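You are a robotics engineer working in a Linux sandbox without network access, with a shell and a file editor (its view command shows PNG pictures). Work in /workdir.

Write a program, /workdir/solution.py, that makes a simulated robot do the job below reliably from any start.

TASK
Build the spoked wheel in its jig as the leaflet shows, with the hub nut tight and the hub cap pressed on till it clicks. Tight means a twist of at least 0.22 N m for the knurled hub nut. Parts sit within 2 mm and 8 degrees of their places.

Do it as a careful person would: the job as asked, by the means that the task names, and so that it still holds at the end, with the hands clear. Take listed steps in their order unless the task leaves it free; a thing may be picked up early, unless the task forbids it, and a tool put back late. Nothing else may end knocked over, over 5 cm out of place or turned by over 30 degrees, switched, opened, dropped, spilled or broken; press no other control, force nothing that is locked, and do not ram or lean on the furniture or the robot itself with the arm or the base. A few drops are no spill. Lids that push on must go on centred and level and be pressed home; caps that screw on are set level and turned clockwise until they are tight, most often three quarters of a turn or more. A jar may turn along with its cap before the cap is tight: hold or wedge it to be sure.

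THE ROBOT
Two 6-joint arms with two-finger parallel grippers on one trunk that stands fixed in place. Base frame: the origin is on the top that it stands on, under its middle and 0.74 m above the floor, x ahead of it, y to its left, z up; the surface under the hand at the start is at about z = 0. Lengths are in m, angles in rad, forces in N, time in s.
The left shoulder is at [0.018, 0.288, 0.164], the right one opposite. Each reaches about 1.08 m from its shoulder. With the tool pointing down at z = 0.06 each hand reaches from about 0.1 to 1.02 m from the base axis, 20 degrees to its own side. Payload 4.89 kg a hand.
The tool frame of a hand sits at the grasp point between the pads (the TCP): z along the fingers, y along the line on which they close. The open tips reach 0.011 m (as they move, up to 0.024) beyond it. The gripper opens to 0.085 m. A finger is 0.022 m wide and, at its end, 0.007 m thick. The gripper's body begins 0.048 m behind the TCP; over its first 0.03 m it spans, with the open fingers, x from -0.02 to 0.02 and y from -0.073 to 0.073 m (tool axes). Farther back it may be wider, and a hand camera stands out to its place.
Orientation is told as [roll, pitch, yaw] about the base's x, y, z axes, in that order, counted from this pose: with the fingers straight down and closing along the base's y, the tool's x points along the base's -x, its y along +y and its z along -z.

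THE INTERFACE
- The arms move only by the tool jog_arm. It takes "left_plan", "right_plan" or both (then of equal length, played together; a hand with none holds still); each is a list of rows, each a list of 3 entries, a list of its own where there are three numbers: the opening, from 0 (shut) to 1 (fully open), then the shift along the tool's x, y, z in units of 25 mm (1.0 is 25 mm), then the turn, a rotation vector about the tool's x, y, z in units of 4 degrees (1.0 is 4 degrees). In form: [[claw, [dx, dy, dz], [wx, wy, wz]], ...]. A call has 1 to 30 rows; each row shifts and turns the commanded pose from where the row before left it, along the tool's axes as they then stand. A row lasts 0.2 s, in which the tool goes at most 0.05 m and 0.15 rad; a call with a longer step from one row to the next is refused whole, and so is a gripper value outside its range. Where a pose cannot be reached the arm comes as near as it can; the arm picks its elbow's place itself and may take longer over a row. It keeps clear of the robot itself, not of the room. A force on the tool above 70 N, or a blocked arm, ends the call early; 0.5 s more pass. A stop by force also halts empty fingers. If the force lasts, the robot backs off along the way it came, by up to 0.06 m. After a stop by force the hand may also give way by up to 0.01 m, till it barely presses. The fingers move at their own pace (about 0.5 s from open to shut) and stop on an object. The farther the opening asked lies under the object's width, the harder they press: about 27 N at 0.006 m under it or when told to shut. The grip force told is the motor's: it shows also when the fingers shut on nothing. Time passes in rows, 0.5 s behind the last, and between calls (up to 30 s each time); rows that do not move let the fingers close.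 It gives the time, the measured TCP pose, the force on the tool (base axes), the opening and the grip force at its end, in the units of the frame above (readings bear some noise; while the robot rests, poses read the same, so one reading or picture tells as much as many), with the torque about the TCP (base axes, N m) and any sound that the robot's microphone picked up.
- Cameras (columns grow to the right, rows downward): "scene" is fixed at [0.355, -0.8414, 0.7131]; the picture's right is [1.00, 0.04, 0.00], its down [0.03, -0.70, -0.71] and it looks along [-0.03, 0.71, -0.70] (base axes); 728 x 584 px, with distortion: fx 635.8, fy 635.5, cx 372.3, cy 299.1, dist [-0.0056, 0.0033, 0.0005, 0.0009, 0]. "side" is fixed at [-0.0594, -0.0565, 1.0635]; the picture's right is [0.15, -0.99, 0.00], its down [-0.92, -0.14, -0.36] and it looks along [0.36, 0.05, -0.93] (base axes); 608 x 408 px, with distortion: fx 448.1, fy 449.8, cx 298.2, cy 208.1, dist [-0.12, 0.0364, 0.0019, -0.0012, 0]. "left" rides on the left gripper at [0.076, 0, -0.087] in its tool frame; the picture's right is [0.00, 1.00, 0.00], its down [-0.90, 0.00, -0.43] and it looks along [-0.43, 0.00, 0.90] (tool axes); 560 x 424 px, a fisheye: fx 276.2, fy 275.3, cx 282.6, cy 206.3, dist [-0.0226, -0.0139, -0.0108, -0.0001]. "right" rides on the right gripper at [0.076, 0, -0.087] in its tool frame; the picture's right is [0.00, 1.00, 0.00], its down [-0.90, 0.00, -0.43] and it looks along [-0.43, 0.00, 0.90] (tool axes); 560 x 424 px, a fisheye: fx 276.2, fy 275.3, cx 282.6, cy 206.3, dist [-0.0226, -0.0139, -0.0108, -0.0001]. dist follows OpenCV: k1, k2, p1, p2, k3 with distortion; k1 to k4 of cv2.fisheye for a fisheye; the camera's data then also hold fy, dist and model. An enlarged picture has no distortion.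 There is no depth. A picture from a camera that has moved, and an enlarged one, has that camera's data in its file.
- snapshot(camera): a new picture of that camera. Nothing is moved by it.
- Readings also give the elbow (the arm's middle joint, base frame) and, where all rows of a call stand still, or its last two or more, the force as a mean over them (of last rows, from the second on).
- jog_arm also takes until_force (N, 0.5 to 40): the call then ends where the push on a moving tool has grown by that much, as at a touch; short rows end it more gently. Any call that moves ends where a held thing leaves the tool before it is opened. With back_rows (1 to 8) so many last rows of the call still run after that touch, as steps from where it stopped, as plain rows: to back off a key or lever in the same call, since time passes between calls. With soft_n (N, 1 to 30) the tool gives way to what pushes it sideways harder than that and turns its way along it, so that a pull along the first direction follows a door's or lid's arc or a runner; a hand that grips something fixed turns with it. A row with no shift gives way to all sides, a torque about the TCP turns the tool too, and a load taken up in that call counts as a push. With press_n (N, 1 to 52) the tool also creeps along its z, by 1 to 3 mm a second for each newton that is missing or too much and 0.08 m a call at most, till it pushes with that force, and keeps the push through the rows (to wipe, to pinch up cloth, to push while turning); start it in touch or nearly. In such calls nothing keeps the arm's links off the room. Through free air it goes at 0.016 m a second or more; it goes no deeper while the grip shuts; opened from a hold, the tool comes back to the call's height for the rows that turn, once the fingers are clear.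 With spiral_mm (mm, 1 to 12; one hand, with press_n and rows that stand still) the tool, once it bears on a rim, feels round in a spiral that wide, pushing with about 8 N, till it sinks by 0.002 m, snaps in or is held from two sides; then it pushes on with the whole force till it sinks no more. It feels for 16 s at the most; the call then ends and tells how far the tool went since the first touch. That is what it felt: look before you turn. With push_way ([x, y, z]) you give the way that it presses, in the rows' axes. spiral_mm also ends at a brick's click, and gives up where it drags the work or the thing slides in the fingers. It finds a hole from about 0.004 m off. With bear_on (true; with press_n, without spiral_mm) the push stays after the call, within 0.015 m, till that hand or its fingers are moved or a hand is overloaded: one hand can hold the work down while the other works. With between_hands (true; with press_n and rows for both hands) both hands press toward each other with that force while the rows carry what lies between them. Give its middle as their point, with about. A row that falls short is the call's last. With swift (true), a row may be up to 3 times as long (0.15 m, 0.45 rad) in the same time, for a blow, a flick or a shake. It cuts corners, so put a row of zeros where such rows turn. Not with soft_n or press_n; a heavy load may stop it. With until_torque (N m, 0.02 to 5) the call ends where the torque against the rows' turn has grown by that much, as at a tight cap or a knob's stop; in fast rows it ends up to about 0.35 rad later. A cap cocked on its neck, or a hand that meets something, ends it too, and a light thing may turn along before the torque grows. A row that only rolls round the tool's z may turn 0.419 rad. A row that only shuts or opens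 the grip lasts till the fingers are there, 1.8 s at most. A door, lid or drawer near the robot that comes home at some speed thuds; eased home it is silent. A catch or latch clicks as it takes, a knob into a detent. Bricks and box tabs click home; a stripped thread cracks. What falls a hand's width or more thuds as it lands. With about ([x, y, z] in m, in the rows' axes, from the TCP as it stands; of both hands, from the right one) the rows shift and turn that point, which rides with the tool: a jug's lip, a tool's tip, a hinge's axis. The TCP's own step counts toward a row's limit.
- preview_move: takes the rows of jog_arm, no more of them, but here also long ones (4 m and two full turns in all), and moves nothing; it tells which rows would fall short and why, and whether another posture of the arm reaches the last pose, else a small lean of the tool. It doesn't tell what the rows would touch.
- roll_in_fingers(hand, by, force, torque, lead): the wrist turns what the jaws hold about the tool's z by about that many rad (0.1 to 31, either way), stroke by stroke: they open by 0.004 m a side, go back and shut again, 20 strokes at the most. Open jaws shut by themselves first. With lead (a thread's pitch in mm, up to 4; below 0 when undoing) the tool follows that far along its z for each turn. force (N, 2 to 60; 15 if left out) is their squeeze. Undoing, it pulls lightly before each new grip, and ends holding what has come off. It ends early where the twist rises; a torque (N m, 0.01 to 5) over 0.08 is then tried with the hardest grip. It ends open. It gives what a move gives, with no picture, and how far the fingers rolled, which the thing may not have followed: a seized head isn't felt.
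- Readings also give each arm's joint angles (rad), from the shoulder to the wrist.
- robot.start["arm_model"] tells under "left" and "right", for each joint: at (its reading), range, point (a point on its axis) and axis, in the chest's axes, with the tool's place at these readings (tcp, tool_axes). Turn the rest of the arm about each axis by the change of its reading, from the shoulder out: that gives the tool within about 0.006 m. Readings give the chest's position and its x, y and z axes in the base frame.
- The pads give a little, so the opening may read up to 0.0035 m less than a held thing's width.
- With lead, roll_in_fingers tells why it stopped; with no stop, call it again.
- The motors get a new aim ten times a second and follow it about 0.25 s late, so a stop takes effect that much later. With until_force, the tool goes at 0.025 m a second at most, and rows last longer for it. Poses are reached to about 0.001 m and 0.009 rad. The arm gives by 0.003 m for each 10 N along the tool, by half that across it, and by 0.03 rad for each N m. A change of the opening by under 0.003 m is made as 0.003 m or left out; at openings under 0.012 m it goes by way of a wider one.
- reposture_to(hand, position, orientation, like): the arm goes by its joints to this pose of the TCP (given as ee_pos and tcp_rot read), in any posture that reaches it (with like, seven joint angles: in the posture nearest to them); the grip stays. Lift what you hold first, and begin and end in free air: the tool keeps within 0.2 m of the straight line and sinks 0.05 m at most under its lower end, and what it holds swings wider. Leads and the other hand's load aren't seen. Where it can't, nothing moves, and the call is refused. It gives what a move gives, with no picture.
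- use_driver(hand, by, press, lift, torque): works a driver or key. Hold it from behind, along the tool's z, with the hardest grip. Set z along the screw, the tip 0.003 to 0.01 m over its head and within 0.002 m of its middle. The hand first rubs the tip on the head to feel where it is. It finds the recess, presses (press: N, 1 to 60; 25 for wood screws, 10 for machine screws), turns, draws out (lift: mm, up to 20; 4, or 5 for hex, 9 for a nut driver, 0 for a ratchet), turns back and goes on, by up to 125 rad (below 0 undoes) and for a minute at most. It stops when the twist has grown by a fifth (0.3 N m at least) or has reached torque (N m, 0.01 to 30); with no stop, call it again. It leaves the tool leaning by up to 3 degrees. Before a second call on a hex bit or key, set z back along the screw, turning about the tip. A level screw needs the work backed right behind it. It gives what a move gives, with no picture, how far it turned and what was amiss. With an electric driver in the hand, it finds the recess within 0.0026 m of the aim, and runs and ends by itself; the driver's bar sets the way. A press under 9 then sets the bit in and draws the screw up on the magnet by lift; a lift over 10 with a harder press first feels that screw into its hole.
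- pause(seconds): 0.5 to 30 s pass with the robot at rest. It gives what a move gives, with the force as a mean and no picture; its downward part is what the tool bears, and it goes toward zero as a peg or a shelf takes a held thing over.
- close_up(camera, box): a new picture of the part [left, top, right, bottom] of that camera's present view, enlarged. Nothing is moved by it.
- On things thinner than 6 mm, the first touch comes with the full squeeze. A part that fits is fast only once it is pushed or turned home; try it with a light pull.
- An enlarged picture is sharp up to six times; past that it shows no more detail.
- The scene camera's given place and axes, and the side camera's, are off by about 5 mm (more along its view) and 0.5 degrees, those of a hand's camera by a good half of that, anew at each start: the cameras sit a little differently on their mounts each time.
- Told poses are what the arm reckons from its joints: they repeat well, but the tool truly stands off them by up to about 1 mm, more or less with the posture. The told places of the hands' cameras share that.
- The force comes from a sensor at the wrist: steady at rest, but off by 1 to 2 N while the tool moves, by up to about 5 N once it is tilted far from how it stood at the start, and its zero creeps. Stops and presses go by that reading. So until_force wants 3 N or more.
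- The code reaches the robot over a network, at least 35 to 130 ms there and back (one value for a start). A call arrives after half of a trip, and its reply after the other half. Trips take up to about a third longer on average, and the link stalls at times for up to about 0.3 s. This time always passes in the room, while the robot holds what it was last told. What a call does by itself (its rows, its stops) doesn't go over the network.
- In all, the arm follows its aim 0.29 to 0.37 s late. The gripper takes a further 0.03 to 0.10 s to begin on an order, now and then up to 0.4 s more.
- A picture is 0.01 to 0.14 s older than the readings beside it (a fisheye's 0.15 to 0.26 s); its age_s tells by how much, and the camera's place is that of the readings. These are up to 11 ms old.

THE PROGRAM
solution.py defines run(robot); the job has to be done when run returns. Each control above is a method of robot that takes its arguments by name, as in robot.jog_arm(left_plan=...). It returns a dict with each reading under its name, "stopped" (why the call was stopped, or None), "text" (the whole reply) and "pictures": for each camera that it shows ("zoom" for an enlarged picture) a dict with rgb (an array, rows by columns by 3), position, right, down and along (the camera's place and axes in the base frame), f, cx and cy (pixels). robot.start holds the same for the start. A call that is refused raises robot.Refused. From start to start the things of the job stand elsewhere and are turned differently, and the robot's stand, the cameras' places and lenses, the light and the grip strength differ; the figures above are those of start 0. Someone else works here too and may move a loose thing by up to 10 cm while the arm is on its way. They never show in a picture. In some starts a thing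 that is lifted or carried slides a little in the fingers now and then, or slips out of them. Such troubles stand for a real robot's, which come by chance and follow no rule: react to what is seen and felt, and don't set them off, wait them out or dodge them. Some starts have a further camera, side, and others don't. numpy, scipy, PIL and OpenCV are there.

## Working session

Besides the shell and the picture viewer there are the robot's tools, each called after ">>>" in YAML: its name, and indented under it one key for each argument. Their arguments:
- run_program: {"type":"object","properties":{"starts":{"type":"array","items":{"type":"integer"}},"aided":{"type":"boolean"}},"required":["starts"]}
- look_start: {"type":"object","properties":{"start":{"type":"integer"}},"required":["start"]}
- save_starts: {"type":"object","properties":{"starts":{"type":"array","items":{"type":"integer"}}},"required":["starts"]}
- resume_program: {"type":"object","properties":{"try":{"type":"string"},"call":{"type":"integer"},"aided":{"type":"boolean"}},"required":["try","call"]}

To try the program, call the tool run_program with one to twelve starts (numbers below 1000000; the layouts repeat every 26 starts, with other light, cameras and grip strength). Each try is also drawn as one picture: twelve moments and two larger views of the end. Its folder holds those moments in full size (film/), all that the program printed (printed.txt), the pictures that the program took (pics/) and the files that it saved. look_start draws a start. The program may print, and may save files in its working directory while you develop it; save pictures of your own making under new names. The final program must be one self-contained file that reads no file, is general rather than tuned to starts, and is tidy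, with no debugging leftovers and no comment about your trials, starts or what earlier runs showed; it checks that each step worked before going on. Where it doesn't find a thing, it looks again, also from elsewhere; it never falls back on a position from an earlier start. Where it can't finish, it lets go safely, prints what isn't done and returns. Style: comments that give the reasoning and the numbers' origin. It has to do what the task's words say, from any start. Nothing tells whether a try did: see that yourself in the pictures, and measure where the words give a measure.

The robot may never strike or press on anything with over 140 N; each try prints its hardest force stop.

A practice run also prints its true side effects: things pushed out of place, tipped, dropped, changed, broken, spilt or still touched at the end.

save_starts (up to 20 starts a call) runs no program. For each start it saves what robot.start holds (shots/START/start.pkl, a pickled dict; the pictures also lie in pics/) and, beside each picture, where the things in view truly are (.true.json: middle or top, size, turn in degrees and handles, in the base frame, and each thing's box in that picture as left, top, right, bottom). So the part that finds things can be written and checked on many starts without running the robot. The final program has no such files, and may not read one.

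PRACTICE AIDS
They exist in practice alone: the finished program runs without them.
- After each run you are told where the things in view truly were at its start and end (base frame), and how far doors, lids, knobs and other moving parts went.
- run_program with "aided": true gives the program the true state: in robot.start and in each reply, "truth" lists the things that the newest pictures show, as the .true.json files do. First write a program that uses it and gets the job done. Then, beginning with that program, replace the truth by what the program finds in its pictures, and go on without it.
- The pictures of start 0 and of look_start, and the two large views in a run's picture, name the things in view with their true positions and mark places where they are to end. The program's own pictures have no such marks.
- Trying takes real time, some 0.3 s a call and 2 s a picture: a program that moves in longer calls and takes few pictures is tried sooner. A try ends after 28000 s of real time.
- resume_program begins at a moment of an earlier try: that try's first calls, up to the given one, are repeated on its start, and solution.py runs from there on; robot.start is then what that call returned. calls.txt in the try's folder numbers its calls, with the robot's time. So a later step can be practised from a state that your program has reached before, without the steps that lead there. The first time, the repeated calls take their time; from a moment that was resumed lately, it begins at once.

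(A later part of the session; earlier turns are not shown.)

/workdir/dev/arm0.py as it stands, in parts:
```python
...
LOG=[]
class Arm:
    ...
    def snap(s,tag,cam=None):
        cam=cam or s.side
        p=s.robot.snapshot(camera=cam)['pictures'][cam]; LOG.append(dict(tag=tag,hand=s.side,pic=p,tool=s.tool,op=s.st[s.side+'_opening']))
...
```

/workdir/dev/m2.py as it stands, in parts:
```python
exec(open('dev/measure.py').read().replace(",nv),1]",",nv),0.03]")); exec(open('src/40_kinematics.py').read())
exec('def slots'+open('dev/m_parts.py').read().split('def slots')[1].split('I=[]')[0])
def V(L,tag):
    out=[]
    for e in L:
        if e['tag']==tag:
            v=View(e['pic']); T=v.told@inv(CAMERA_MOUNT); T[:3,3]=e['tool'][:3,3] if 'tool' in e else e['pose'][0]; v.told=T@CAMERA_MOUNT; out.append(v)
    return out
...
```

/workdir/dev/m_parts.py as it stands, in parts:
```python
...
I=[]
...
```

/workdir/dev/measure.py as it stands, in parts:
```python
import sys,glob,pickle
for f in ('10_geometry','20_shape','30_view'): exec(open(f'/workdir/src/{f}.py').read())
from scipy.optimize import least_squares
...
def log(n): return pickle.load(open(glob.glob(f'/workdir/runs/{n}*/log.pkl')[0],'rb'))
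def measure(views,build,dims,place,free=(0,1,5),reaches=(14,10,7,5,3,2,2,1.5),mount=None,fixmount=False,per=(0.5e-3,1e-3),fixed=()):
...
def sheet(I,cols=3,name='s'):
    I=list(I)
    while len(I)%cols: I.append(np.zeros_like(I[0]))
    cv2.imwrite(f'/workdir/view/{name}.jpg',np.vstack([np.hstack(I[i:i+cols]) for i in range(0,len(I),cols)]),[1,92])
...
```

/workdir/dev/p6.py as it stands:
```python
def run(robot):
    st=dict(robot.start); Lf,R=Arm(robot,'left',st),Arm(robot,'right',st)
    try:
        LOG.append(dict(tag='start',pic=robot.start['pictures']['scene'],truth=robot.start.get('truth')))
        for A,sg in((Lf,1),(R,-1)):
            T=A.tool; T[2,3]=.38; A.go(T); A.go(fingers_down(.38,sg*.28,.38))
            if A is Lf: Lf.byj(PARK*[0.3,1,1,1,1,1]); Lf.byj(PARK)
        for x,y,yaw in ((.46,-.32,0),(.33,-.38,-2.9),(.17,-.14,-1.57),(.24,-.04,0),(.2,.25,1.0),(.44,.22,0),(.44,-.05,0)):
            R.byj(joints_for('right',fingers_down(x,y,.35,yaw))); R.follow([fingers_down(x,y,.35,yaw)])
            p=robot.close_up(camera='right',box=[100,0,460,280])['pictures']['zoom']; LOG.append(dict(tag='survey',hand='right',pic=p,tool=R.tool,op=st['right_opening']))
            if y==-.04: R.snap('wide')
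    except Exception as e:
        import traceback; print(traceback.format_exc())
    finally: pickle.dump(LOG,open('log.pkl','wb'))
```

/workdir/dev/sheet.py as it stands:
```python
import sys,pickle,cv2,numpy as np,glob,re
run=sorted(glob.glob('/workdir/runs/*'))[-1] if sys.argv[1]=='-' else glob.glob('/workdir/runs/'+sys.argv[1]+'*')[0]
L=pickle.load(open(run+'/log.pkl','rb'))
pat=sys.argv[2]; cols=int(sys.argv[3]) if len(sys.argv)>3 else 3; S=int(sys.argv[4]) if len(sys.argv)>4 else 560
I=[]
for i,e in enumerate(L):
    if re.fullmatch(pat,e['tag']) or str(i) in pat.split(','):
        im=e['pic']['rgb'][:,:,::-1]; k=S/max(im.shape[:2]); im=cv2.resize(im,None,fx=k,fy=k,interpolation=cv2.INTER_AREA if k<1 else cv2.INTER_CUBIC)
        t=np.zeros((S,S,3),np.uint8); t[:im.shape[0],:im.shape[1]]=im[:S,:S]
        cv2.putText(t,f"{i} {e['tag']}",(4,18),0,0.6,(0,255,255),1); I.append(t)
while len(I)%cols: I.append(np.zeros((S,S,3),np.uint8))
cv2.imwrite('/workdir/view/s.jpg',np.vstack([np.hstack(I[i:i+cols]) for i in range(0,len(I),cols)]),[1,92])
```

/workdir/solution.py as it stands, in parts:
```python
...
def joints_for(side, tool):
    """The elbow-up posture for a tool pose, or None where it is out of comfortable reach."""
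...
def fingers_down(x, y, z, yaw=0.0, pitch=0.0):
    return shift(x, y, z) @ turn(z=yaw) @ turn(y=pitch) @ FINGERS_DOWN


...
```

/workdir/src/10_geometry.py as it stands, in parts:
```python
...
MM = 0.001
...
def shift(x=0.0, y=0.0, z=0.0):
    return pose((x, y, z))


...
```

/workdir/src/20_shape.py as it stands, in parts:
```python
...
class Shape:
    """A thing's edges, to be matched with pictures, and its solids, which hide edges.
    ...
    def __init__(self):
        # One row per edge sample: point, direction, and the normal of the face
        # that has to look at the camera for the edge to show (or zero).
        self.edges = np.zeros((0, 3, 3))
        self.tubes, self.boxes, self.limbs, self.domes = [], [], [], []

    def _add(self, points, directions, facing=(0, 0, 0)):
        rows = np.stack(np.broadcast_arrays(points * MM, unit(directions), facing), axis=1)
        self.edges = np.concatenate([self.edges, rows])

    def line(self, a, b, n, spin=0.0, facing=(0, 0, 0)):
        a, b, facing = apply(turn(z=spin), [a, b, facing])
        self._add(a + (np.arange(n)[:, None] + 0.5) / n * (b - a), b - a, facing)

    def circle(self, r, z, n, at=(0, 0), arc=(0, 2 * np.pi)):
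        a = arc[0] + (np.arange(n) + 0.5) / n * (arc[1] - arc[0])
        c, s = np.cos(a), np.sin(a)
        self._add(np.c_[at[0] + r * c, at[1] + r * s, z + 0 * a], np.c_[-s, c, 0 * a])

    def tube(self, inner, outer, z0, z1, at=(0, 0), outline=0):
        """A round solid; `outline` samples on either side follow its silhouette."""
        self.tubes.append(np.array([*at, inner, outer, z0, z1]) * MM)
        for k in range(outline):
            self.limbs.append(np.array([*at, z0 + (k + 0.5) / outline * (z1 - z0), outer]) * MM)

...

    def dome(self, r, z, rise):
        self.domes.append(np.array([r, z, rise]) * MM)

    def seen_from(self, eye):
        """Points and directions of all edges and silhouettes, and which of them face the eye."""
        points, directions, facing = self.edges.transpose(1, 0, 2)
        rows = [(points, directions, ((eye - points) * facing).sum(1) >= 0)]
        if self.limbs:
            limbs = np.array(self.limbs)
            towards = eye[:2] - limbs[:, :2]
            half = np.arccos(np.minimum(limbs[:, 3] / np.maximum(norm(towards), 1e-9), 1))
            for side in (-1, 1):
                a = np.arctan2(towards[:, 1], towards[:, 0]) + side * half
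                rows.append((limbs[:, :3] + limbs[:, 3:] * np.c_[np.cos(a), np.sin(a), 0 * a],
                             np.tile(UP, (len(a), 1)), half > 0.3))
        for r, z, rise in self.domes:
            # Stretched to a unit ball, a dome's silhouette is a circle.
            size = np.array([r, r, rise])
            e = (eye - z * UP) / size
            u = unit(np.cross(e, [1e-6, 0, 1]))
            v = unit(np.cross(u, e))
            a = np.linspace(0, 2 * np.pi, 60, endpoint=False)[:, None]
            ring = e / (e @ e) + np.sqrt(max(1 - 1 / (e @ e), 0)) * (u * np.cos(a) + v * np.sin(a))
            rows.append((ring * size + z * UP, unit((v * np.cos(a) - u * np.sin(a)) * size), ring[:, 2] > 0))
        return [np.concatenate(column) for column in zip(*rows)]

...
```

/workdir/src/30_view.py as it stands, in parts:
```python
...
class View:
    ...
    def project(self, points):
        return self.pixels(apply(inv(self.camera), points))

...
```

View /workdir/view/s.jpg

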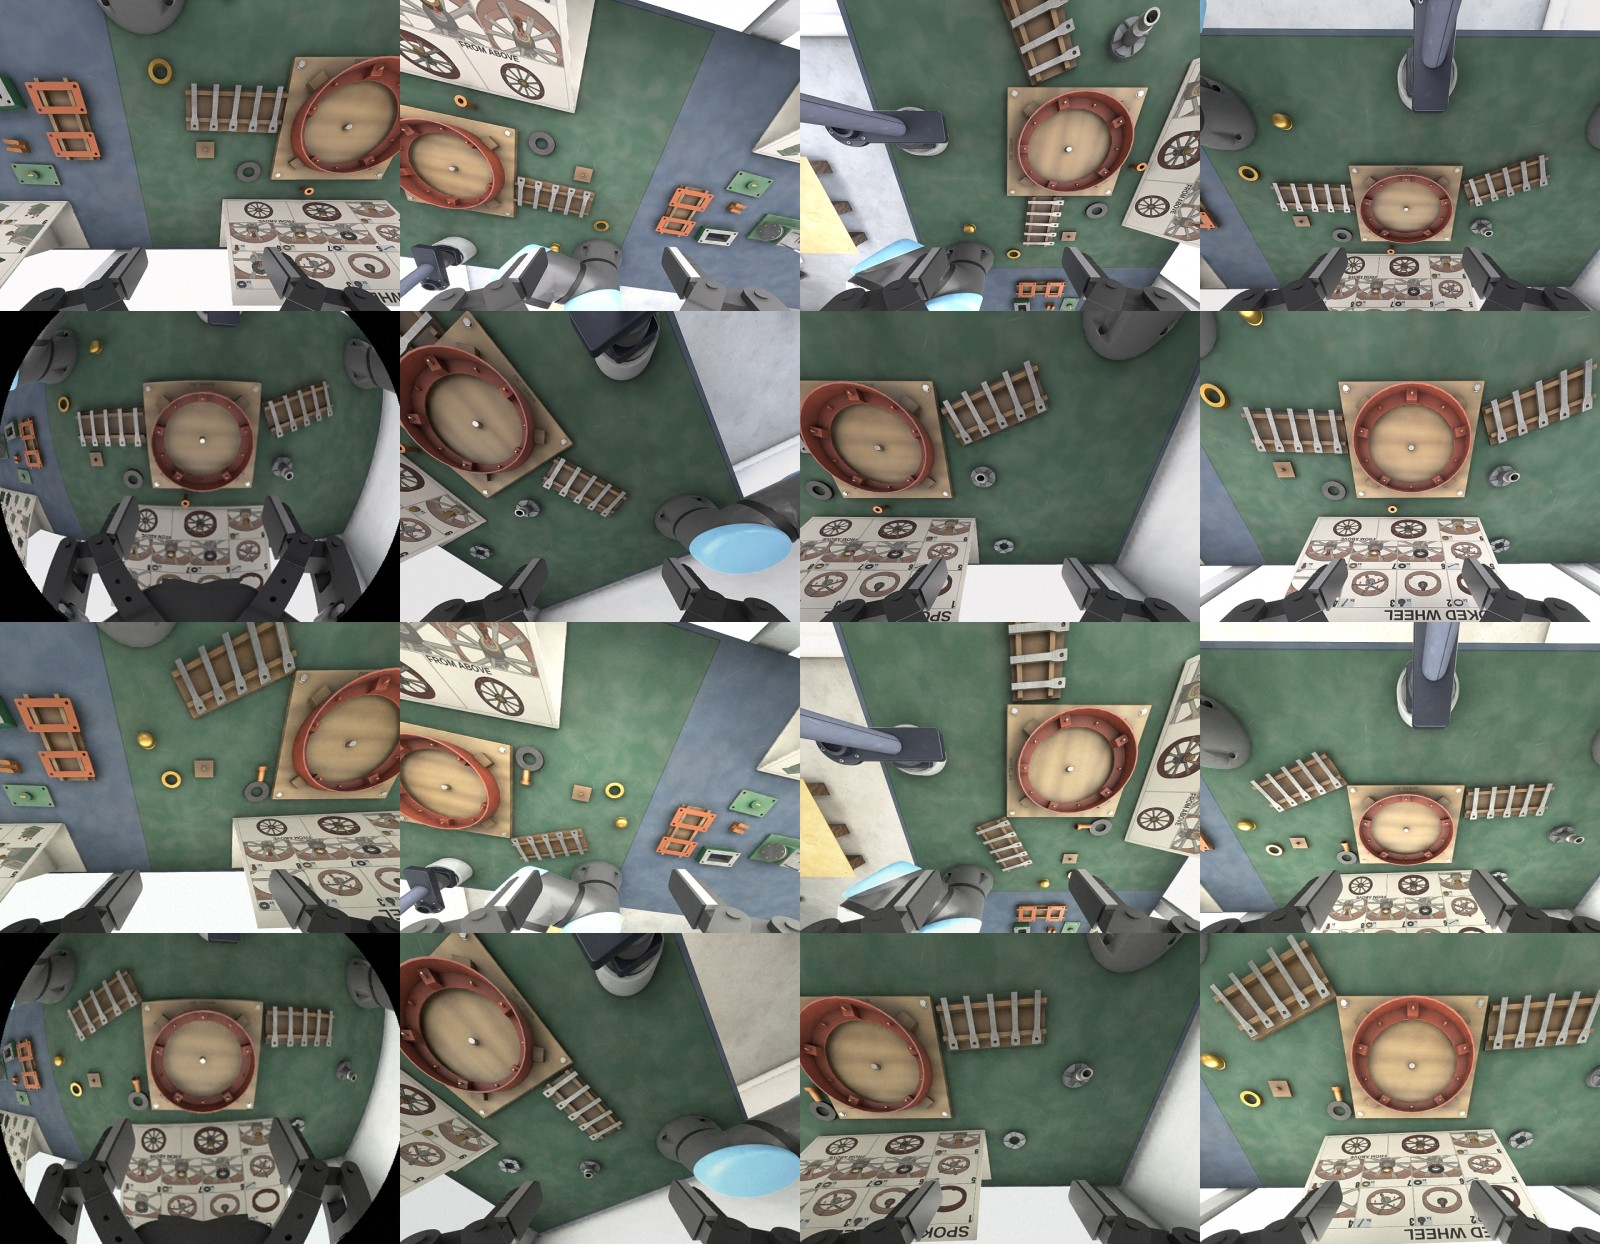

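```bash
cd /workdir && python3 dev/sheet.py 016 'capside|cap_hand|b' 4 400; grep -n "def spoke" -A12 dev/m_parts.py | head -30
```

```text
20:def spoke(x0,x1,w,W,xa,xb,r,z):
21-    s=Shape(); s.circle(r,z,24)
22-    for sg in(-1,1): s.line((x0,sg*w,z),(xa,sg*w,z),30); s.line((xa,sg*w,z),(xb,sg*W,z),8); s.line((xb,sg*W,z),(x1,sg*W,z),8)
23-    s.line((x0,-w,z),(x0,w,z),8); s.line((x1,-W,z),(x1,W,z),8); return s
24-I=[]
25-V=[View(e['pic']) for e in L if e['tag']=='hub'][:3]
26-I+=measure(V,hub,dict(ro=28,w=6.2,zf=12,zt=16,rb=12.5,zth=41,zth1=50,rt=12.5,rn=10.5,ri=7.5,top=62),shift(.329,.382)@turn(z=np.radians(158+18)),mount=m,fixmount=True,per=(.3e-3,.5e-3))[4]
27-V=[View(e['pic']) for e in L if e['tag']=='ring']
28-I+=measure(V,ring,dict(ro=28,w=6.2,zf=12,zt=16.5,ri=13.3),shift(.366,.214)@turn(z=np.radians(-32+18)),mount=m,fixmount=True,per=(.3e-3,.5e-3))[4][:1]
29-V=[View(e['pic']) for e in L if e['tag']=='spoke']
30-I+=measure(V,spoke,dict(x0=-82,x1=8,w=5,W=8,xa=-18,xb=-9,r=3.3,z=24),shift(.176,.158)@turn(z=np.radians(-16))@shift(.037),mount=m,fixmount=True,per=(.3e-3,.5e-3))[4][1:]
31-def pads(x,y,z0,z1,op):
32-    s=Shape()
```

View /workdir/view/s.jpg

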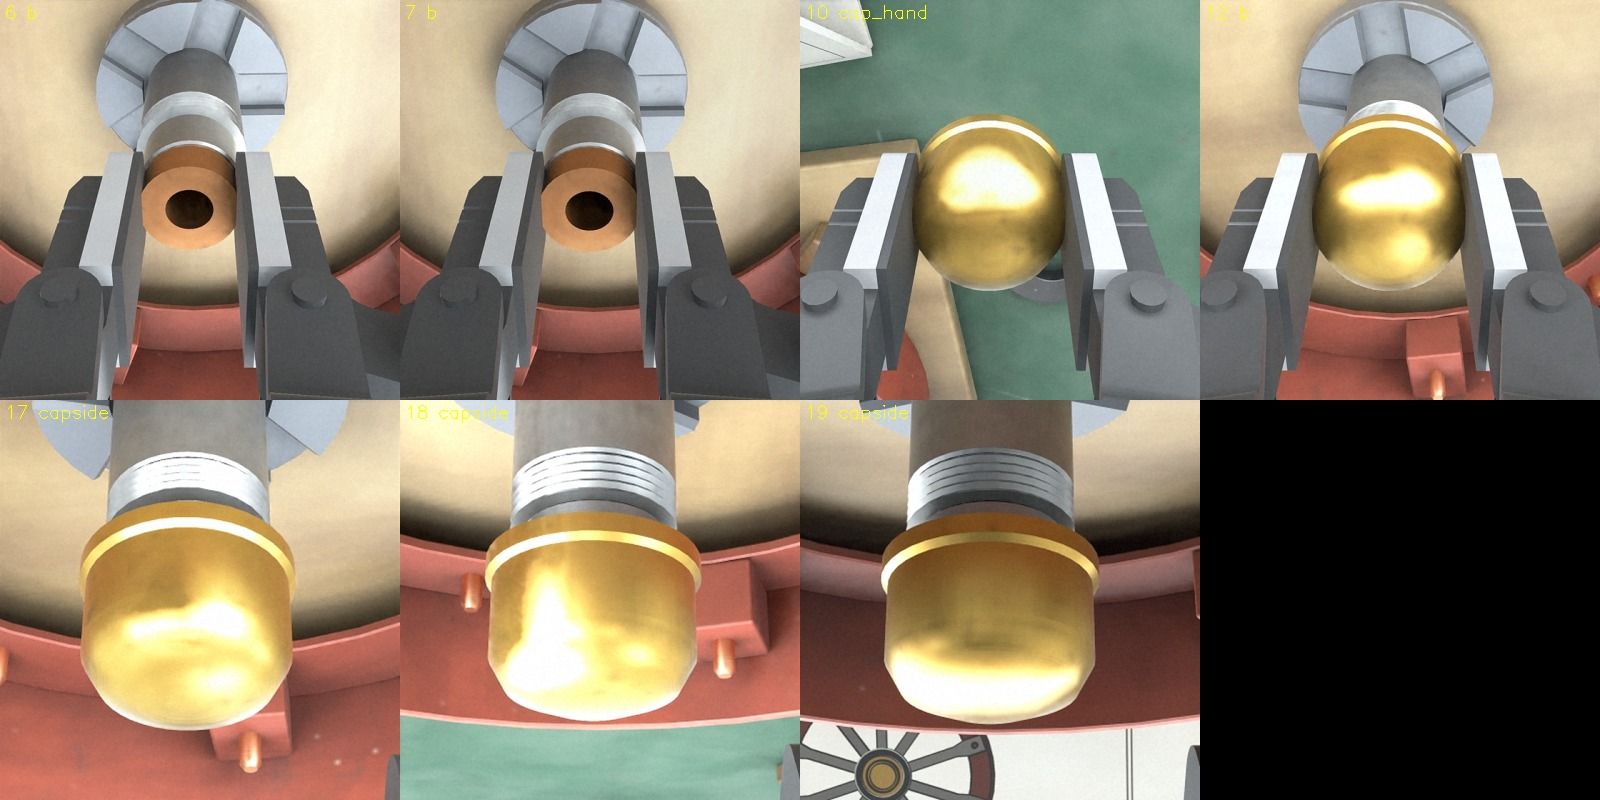

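```bash
cd /workdir && python3 - <<'EOF'
s=open('src/20_shape.py').read()
s=s.replace('''    def circle(self, r, z, n, at=(0, 0), arc=(0, 2 * np.pi)):
''','''    def circle(self, r, z, n, at=(0, 0), arc=(0, 2 * np.pi), brow=None):
        """With `brow`, a soft edge above a wall that leans in by so much: it shows only as a skyline."""
''').replace('''        self._add(np.c_[at[0] + r * c, at[1] + r * s, z + 0 * a], np.c_[-s, c, 0 * a])
''','''        self._add(np.c_[at[0] + r * c, at[1] + r * s, z + 0 * a], np.c_[-s, c, 0 * a],
                  (0, 0, 0) if brow is None else -np.c_[c, s, brow + 0 * a])
''')
i=s.index('        for r, z, rise in self.domes'); j=s.index('        return [np.concatenate(column)')
s=s[:i]+s[j:]
s=s.replace('''    def dome(self, r, z, rise):
        self.domes.append(np.array([r, z, rise]) * MM)

''','').replace("self.tubes, self.boxes, self.limbs, self.domes = [], [], [], []","self.tubes, self.boxes, self.limbs = [], [], []")
open('src/20_shape.py','w').write(s)
EOF
mkdir -p dev/old; cp src/*.py dev/old/; sed -i "s#/workdir/src/{f}#/workdir/dev/old/{f}#" dev/measure.py; sed -i "s#src/40_kin#dev/old/40_kin#" dev/m2.py
cat > dev/m4.py <<'EOF'
src=open('dev/m2.py').read(); exec(src.split("L=log('010')")[0])
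m=np.array([2.591,0.509,1.566,-2.216,-1.712,0.419])*1e-3
def cap(rl,zl,r,zr,r1,z1,r2,z2):
    s=Shape(); s.tube(0,rl,0,zl); s.circle(rl,0,50); s.circle(rl,zl,50); s.circle(r,zr,50); s.tube(0,r1,zl,z1)
    for t in np.linspace(.2,.8,6): s.tube(0,r+(r1-r)*t,zr+(z1-zr)*t-.5,zr+(z1-zr)*t+.5,outline=1)
    s.circle(r1,z1,60,brow=.05); s.circle(r2,z2,60,brow=.8); return s
L=log('016'); I=[]
d,P,_,_,i=measure(V(L,'capside'),cap,dict(rl=16.5,zl=3,r=15.3,zr=3,r1=14.7,z1=16.5,r2=11.5,z2=20.5),shift(.3058,-.0354,.0695),free=(0,1,2),mount=m,**kw); I+=i
L=log('010')
I+=measure(V(L,'cap'),cap,d,shift(.489,-.208),free=(0,1,2),mount=m,**kw)[4][:1]
def leaf(w,d,h):
    s=Shape(); s.line((0,-w,0),(0,w,0),40); s.line((d,-w,h),(d,w,h),20)
    for sg in(-1,1): s.line((0,sg*w,0),(d,sg*w,h),30)
    return s
for n in ('018_start0','018_start1','018_start23'):
    L=log(n); vs=V(L,'survey')
    v=vs[0]
    xs,ys=np.meshgrid(np.arange(-.2,.9,.002),np.arange(.6,-.7,-.002)); T=[]
    for v in vs:
        v.camera=v.told; uv=v.project(np.dstack([xs,ys,0*xs])).astype(np.float32); im=cv2.remap(v.rgb,uv,None,1).astype(float)+5
        T.append((np.log(im[...,1]/im[...,0])>.08)&(np.log(im[...,1]/im[...,2])>0))
    im=cv2.cvtColor((np.sum(T,0)*25+80*np.any(T,0)).astype(np.uint8),cv2.COLOR_GRAY2BGR); im[::50]=(0,0,255); im[:,::50]=(0,0,255); I.append(cv2.resize(im,(560,560)))
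sheet(I[1:])
EOF
python3 dev/m4.py; grep -h -o '{"name": "\(leaflet\|peg board\)[^}]*}' shots/*/pics/*scene.true.json
```

```text
{'rl': 16.52, 'zl': 3.03, 'r': 15.57, 'zr': 2.84, 'r1': 15.53, 'z1': 16.71, 'r2': 13.0, 'z2': 20.59}
place [305.289 -35.458  69.89 ] 1.5985105936384162e-16 mount [ 2.591  0.509  1.566 -2.216 -1.712  0.419] bloom 0.0016459651201231607 mad 0.1354964643331718
{'rl': 16.57, 'zl': 3.01, 'r': 15.55, 'zr': 2.84, 'r1': 15.57, 'z1': 16.05, 'r2': 13.02, 'z2': 20.59}
place [ 488.682 -207.805   -0.084] -1.3678145618287843e-14 mount [ 2.591  0.509  1.566 -2.216 -1.712  0.419] bloom -9.000287603855441e-05 mad 0.16011096348833326
{"name": "leaflet", "centre": [0.579, -0.09, 0.133], "size": [0.42, 0.193, 0.265], "yaw": -88.0, "tilt": 0, "foot_top_z": [0.0, 0.265], "box": [411, 80, 640, 345]}
{"name": "leaflet", "centre": [0.587, -0.103, 0.133], "size": [0.42, 0.193, 0.265], "yaw": -85.0, "tilt": 0, "foot_top_z": [0.0, 0.265], "box": [411, 116, 703, 428]}
{"name": "peg board", "centre": [0.356, -0.37, 0.01], "size": [0.04, 0.04, 0.02], "yaw": -90.0, "tilt": 0, "foot_top_z": [0.0, 0.02], "box": [413, 416, 447, 445]}
```

View /workdir/view/s.jpg

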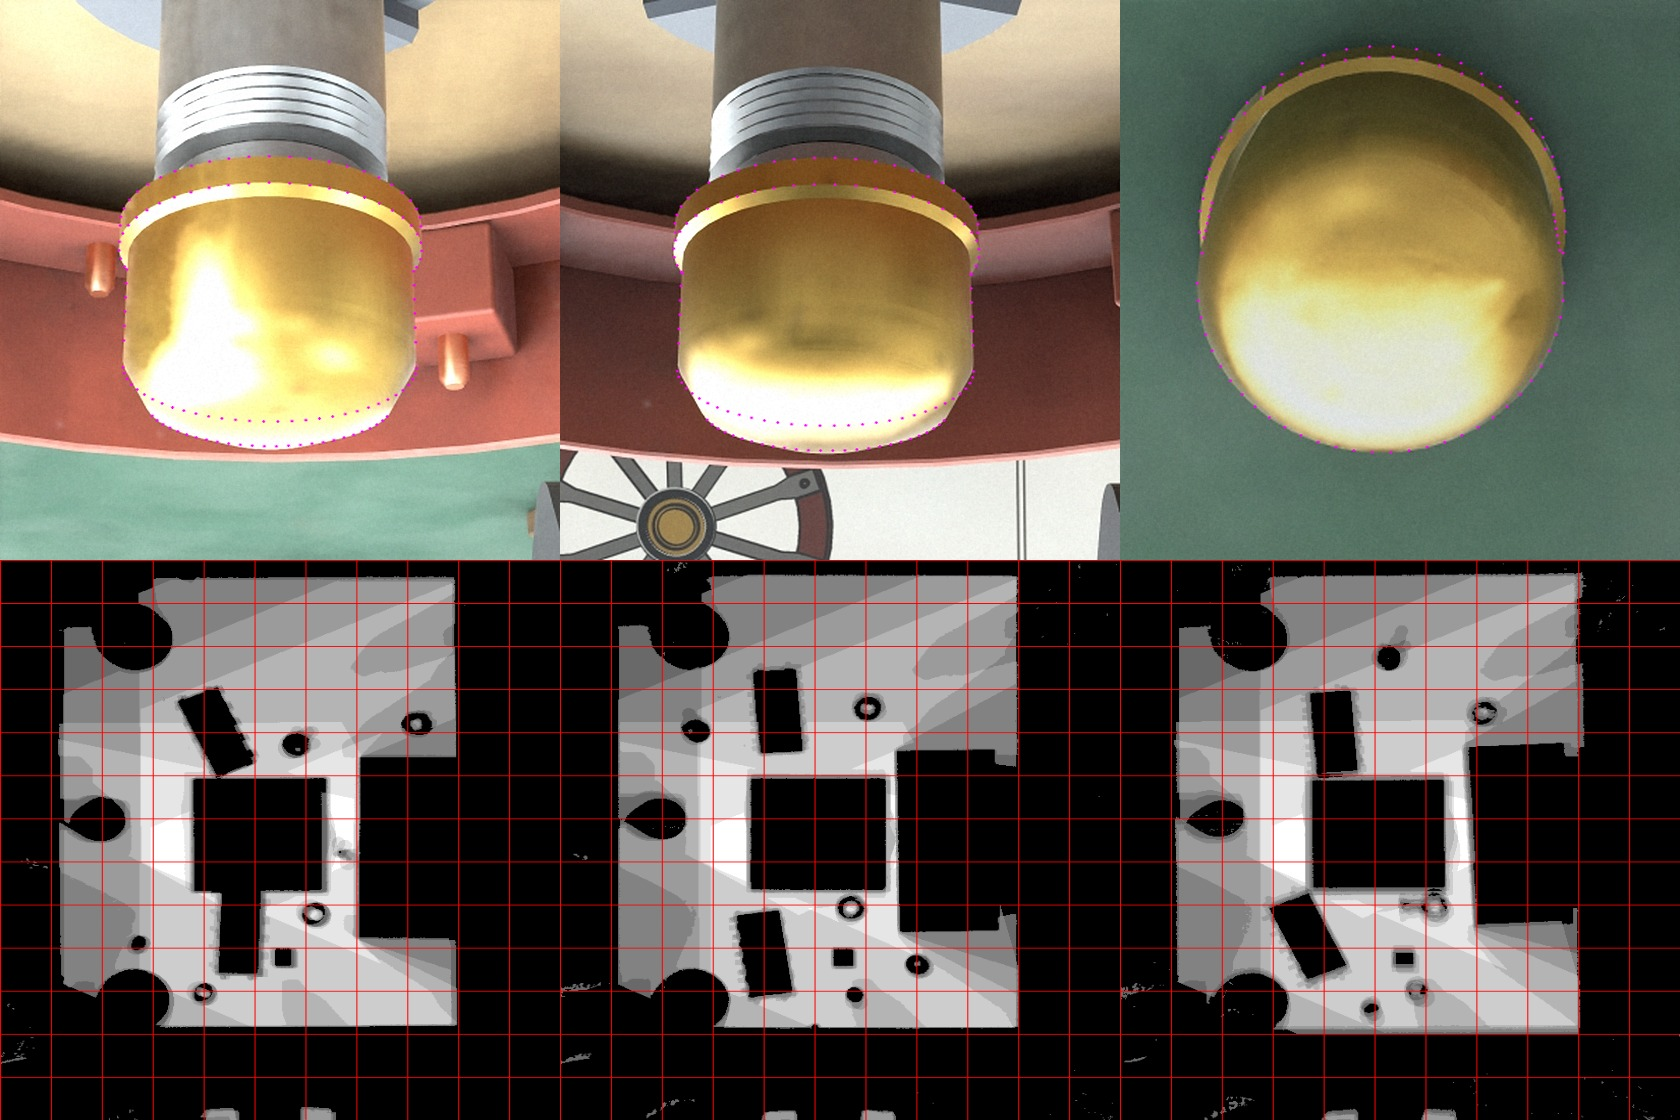

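```bash
cd /workdir && python3 - <<'EOF'
s=open('dev/p6.py').read()
s=s.replace("((.46,-.32,0),(.33,-.38,-2.9),(.17,-.14,-1.57),(.24,-.04,0),(.2,.25,1.0),(.44,.22,0),(.44,-.05,0))","((.5,-.33,0),(.33,-.4,0),(.13,-.15,0),(.19,.2,0),(.46,.2,0))")
i=s.index("            p=robot.close_up"); j=s.index("    except")
s=s[:i]+'''            for box in ([70,15,290,235],[275,15,495,235]):
                p=robot.close_up(camera='right',box=box)['pictures']['zoom']; LOG.append(dict(tag='survey',hand='right',pic=p,tool=R.tool,op=st['right_opening']))
            R.snap('wide')
'''+s[j:]
open('dev/p6.py','w').write(s)
EOF
cat src/[1-4]0*.py dev/arm0.py dev/p6.py > solution.py; python3 -c "
from solution import *
for x,y,yaw in ((.5,-.33,0),(.33,-.4,0),(.13,-.15,0),(.19,.2,0),(.46,.2,0)): print(joints_for('right',fingers_down(x,y,.35,yaw)))"
```

```text
[-0.1012 -0.1494  1.7005  1.5511  1.5708 -0.1012]
[-0.4438 -0.6228  1.9808  1.358   1.5708 -0.4438]
[ 0.816  -0.5993  1.9722  1.3729  1.5708  0.816 ]
[1.151  0.3054 1.2075 1.5129 1.5708 1.151 ]
[0.8152 0.6042 0.7656 1.3698 1.5708 0.8152]
```

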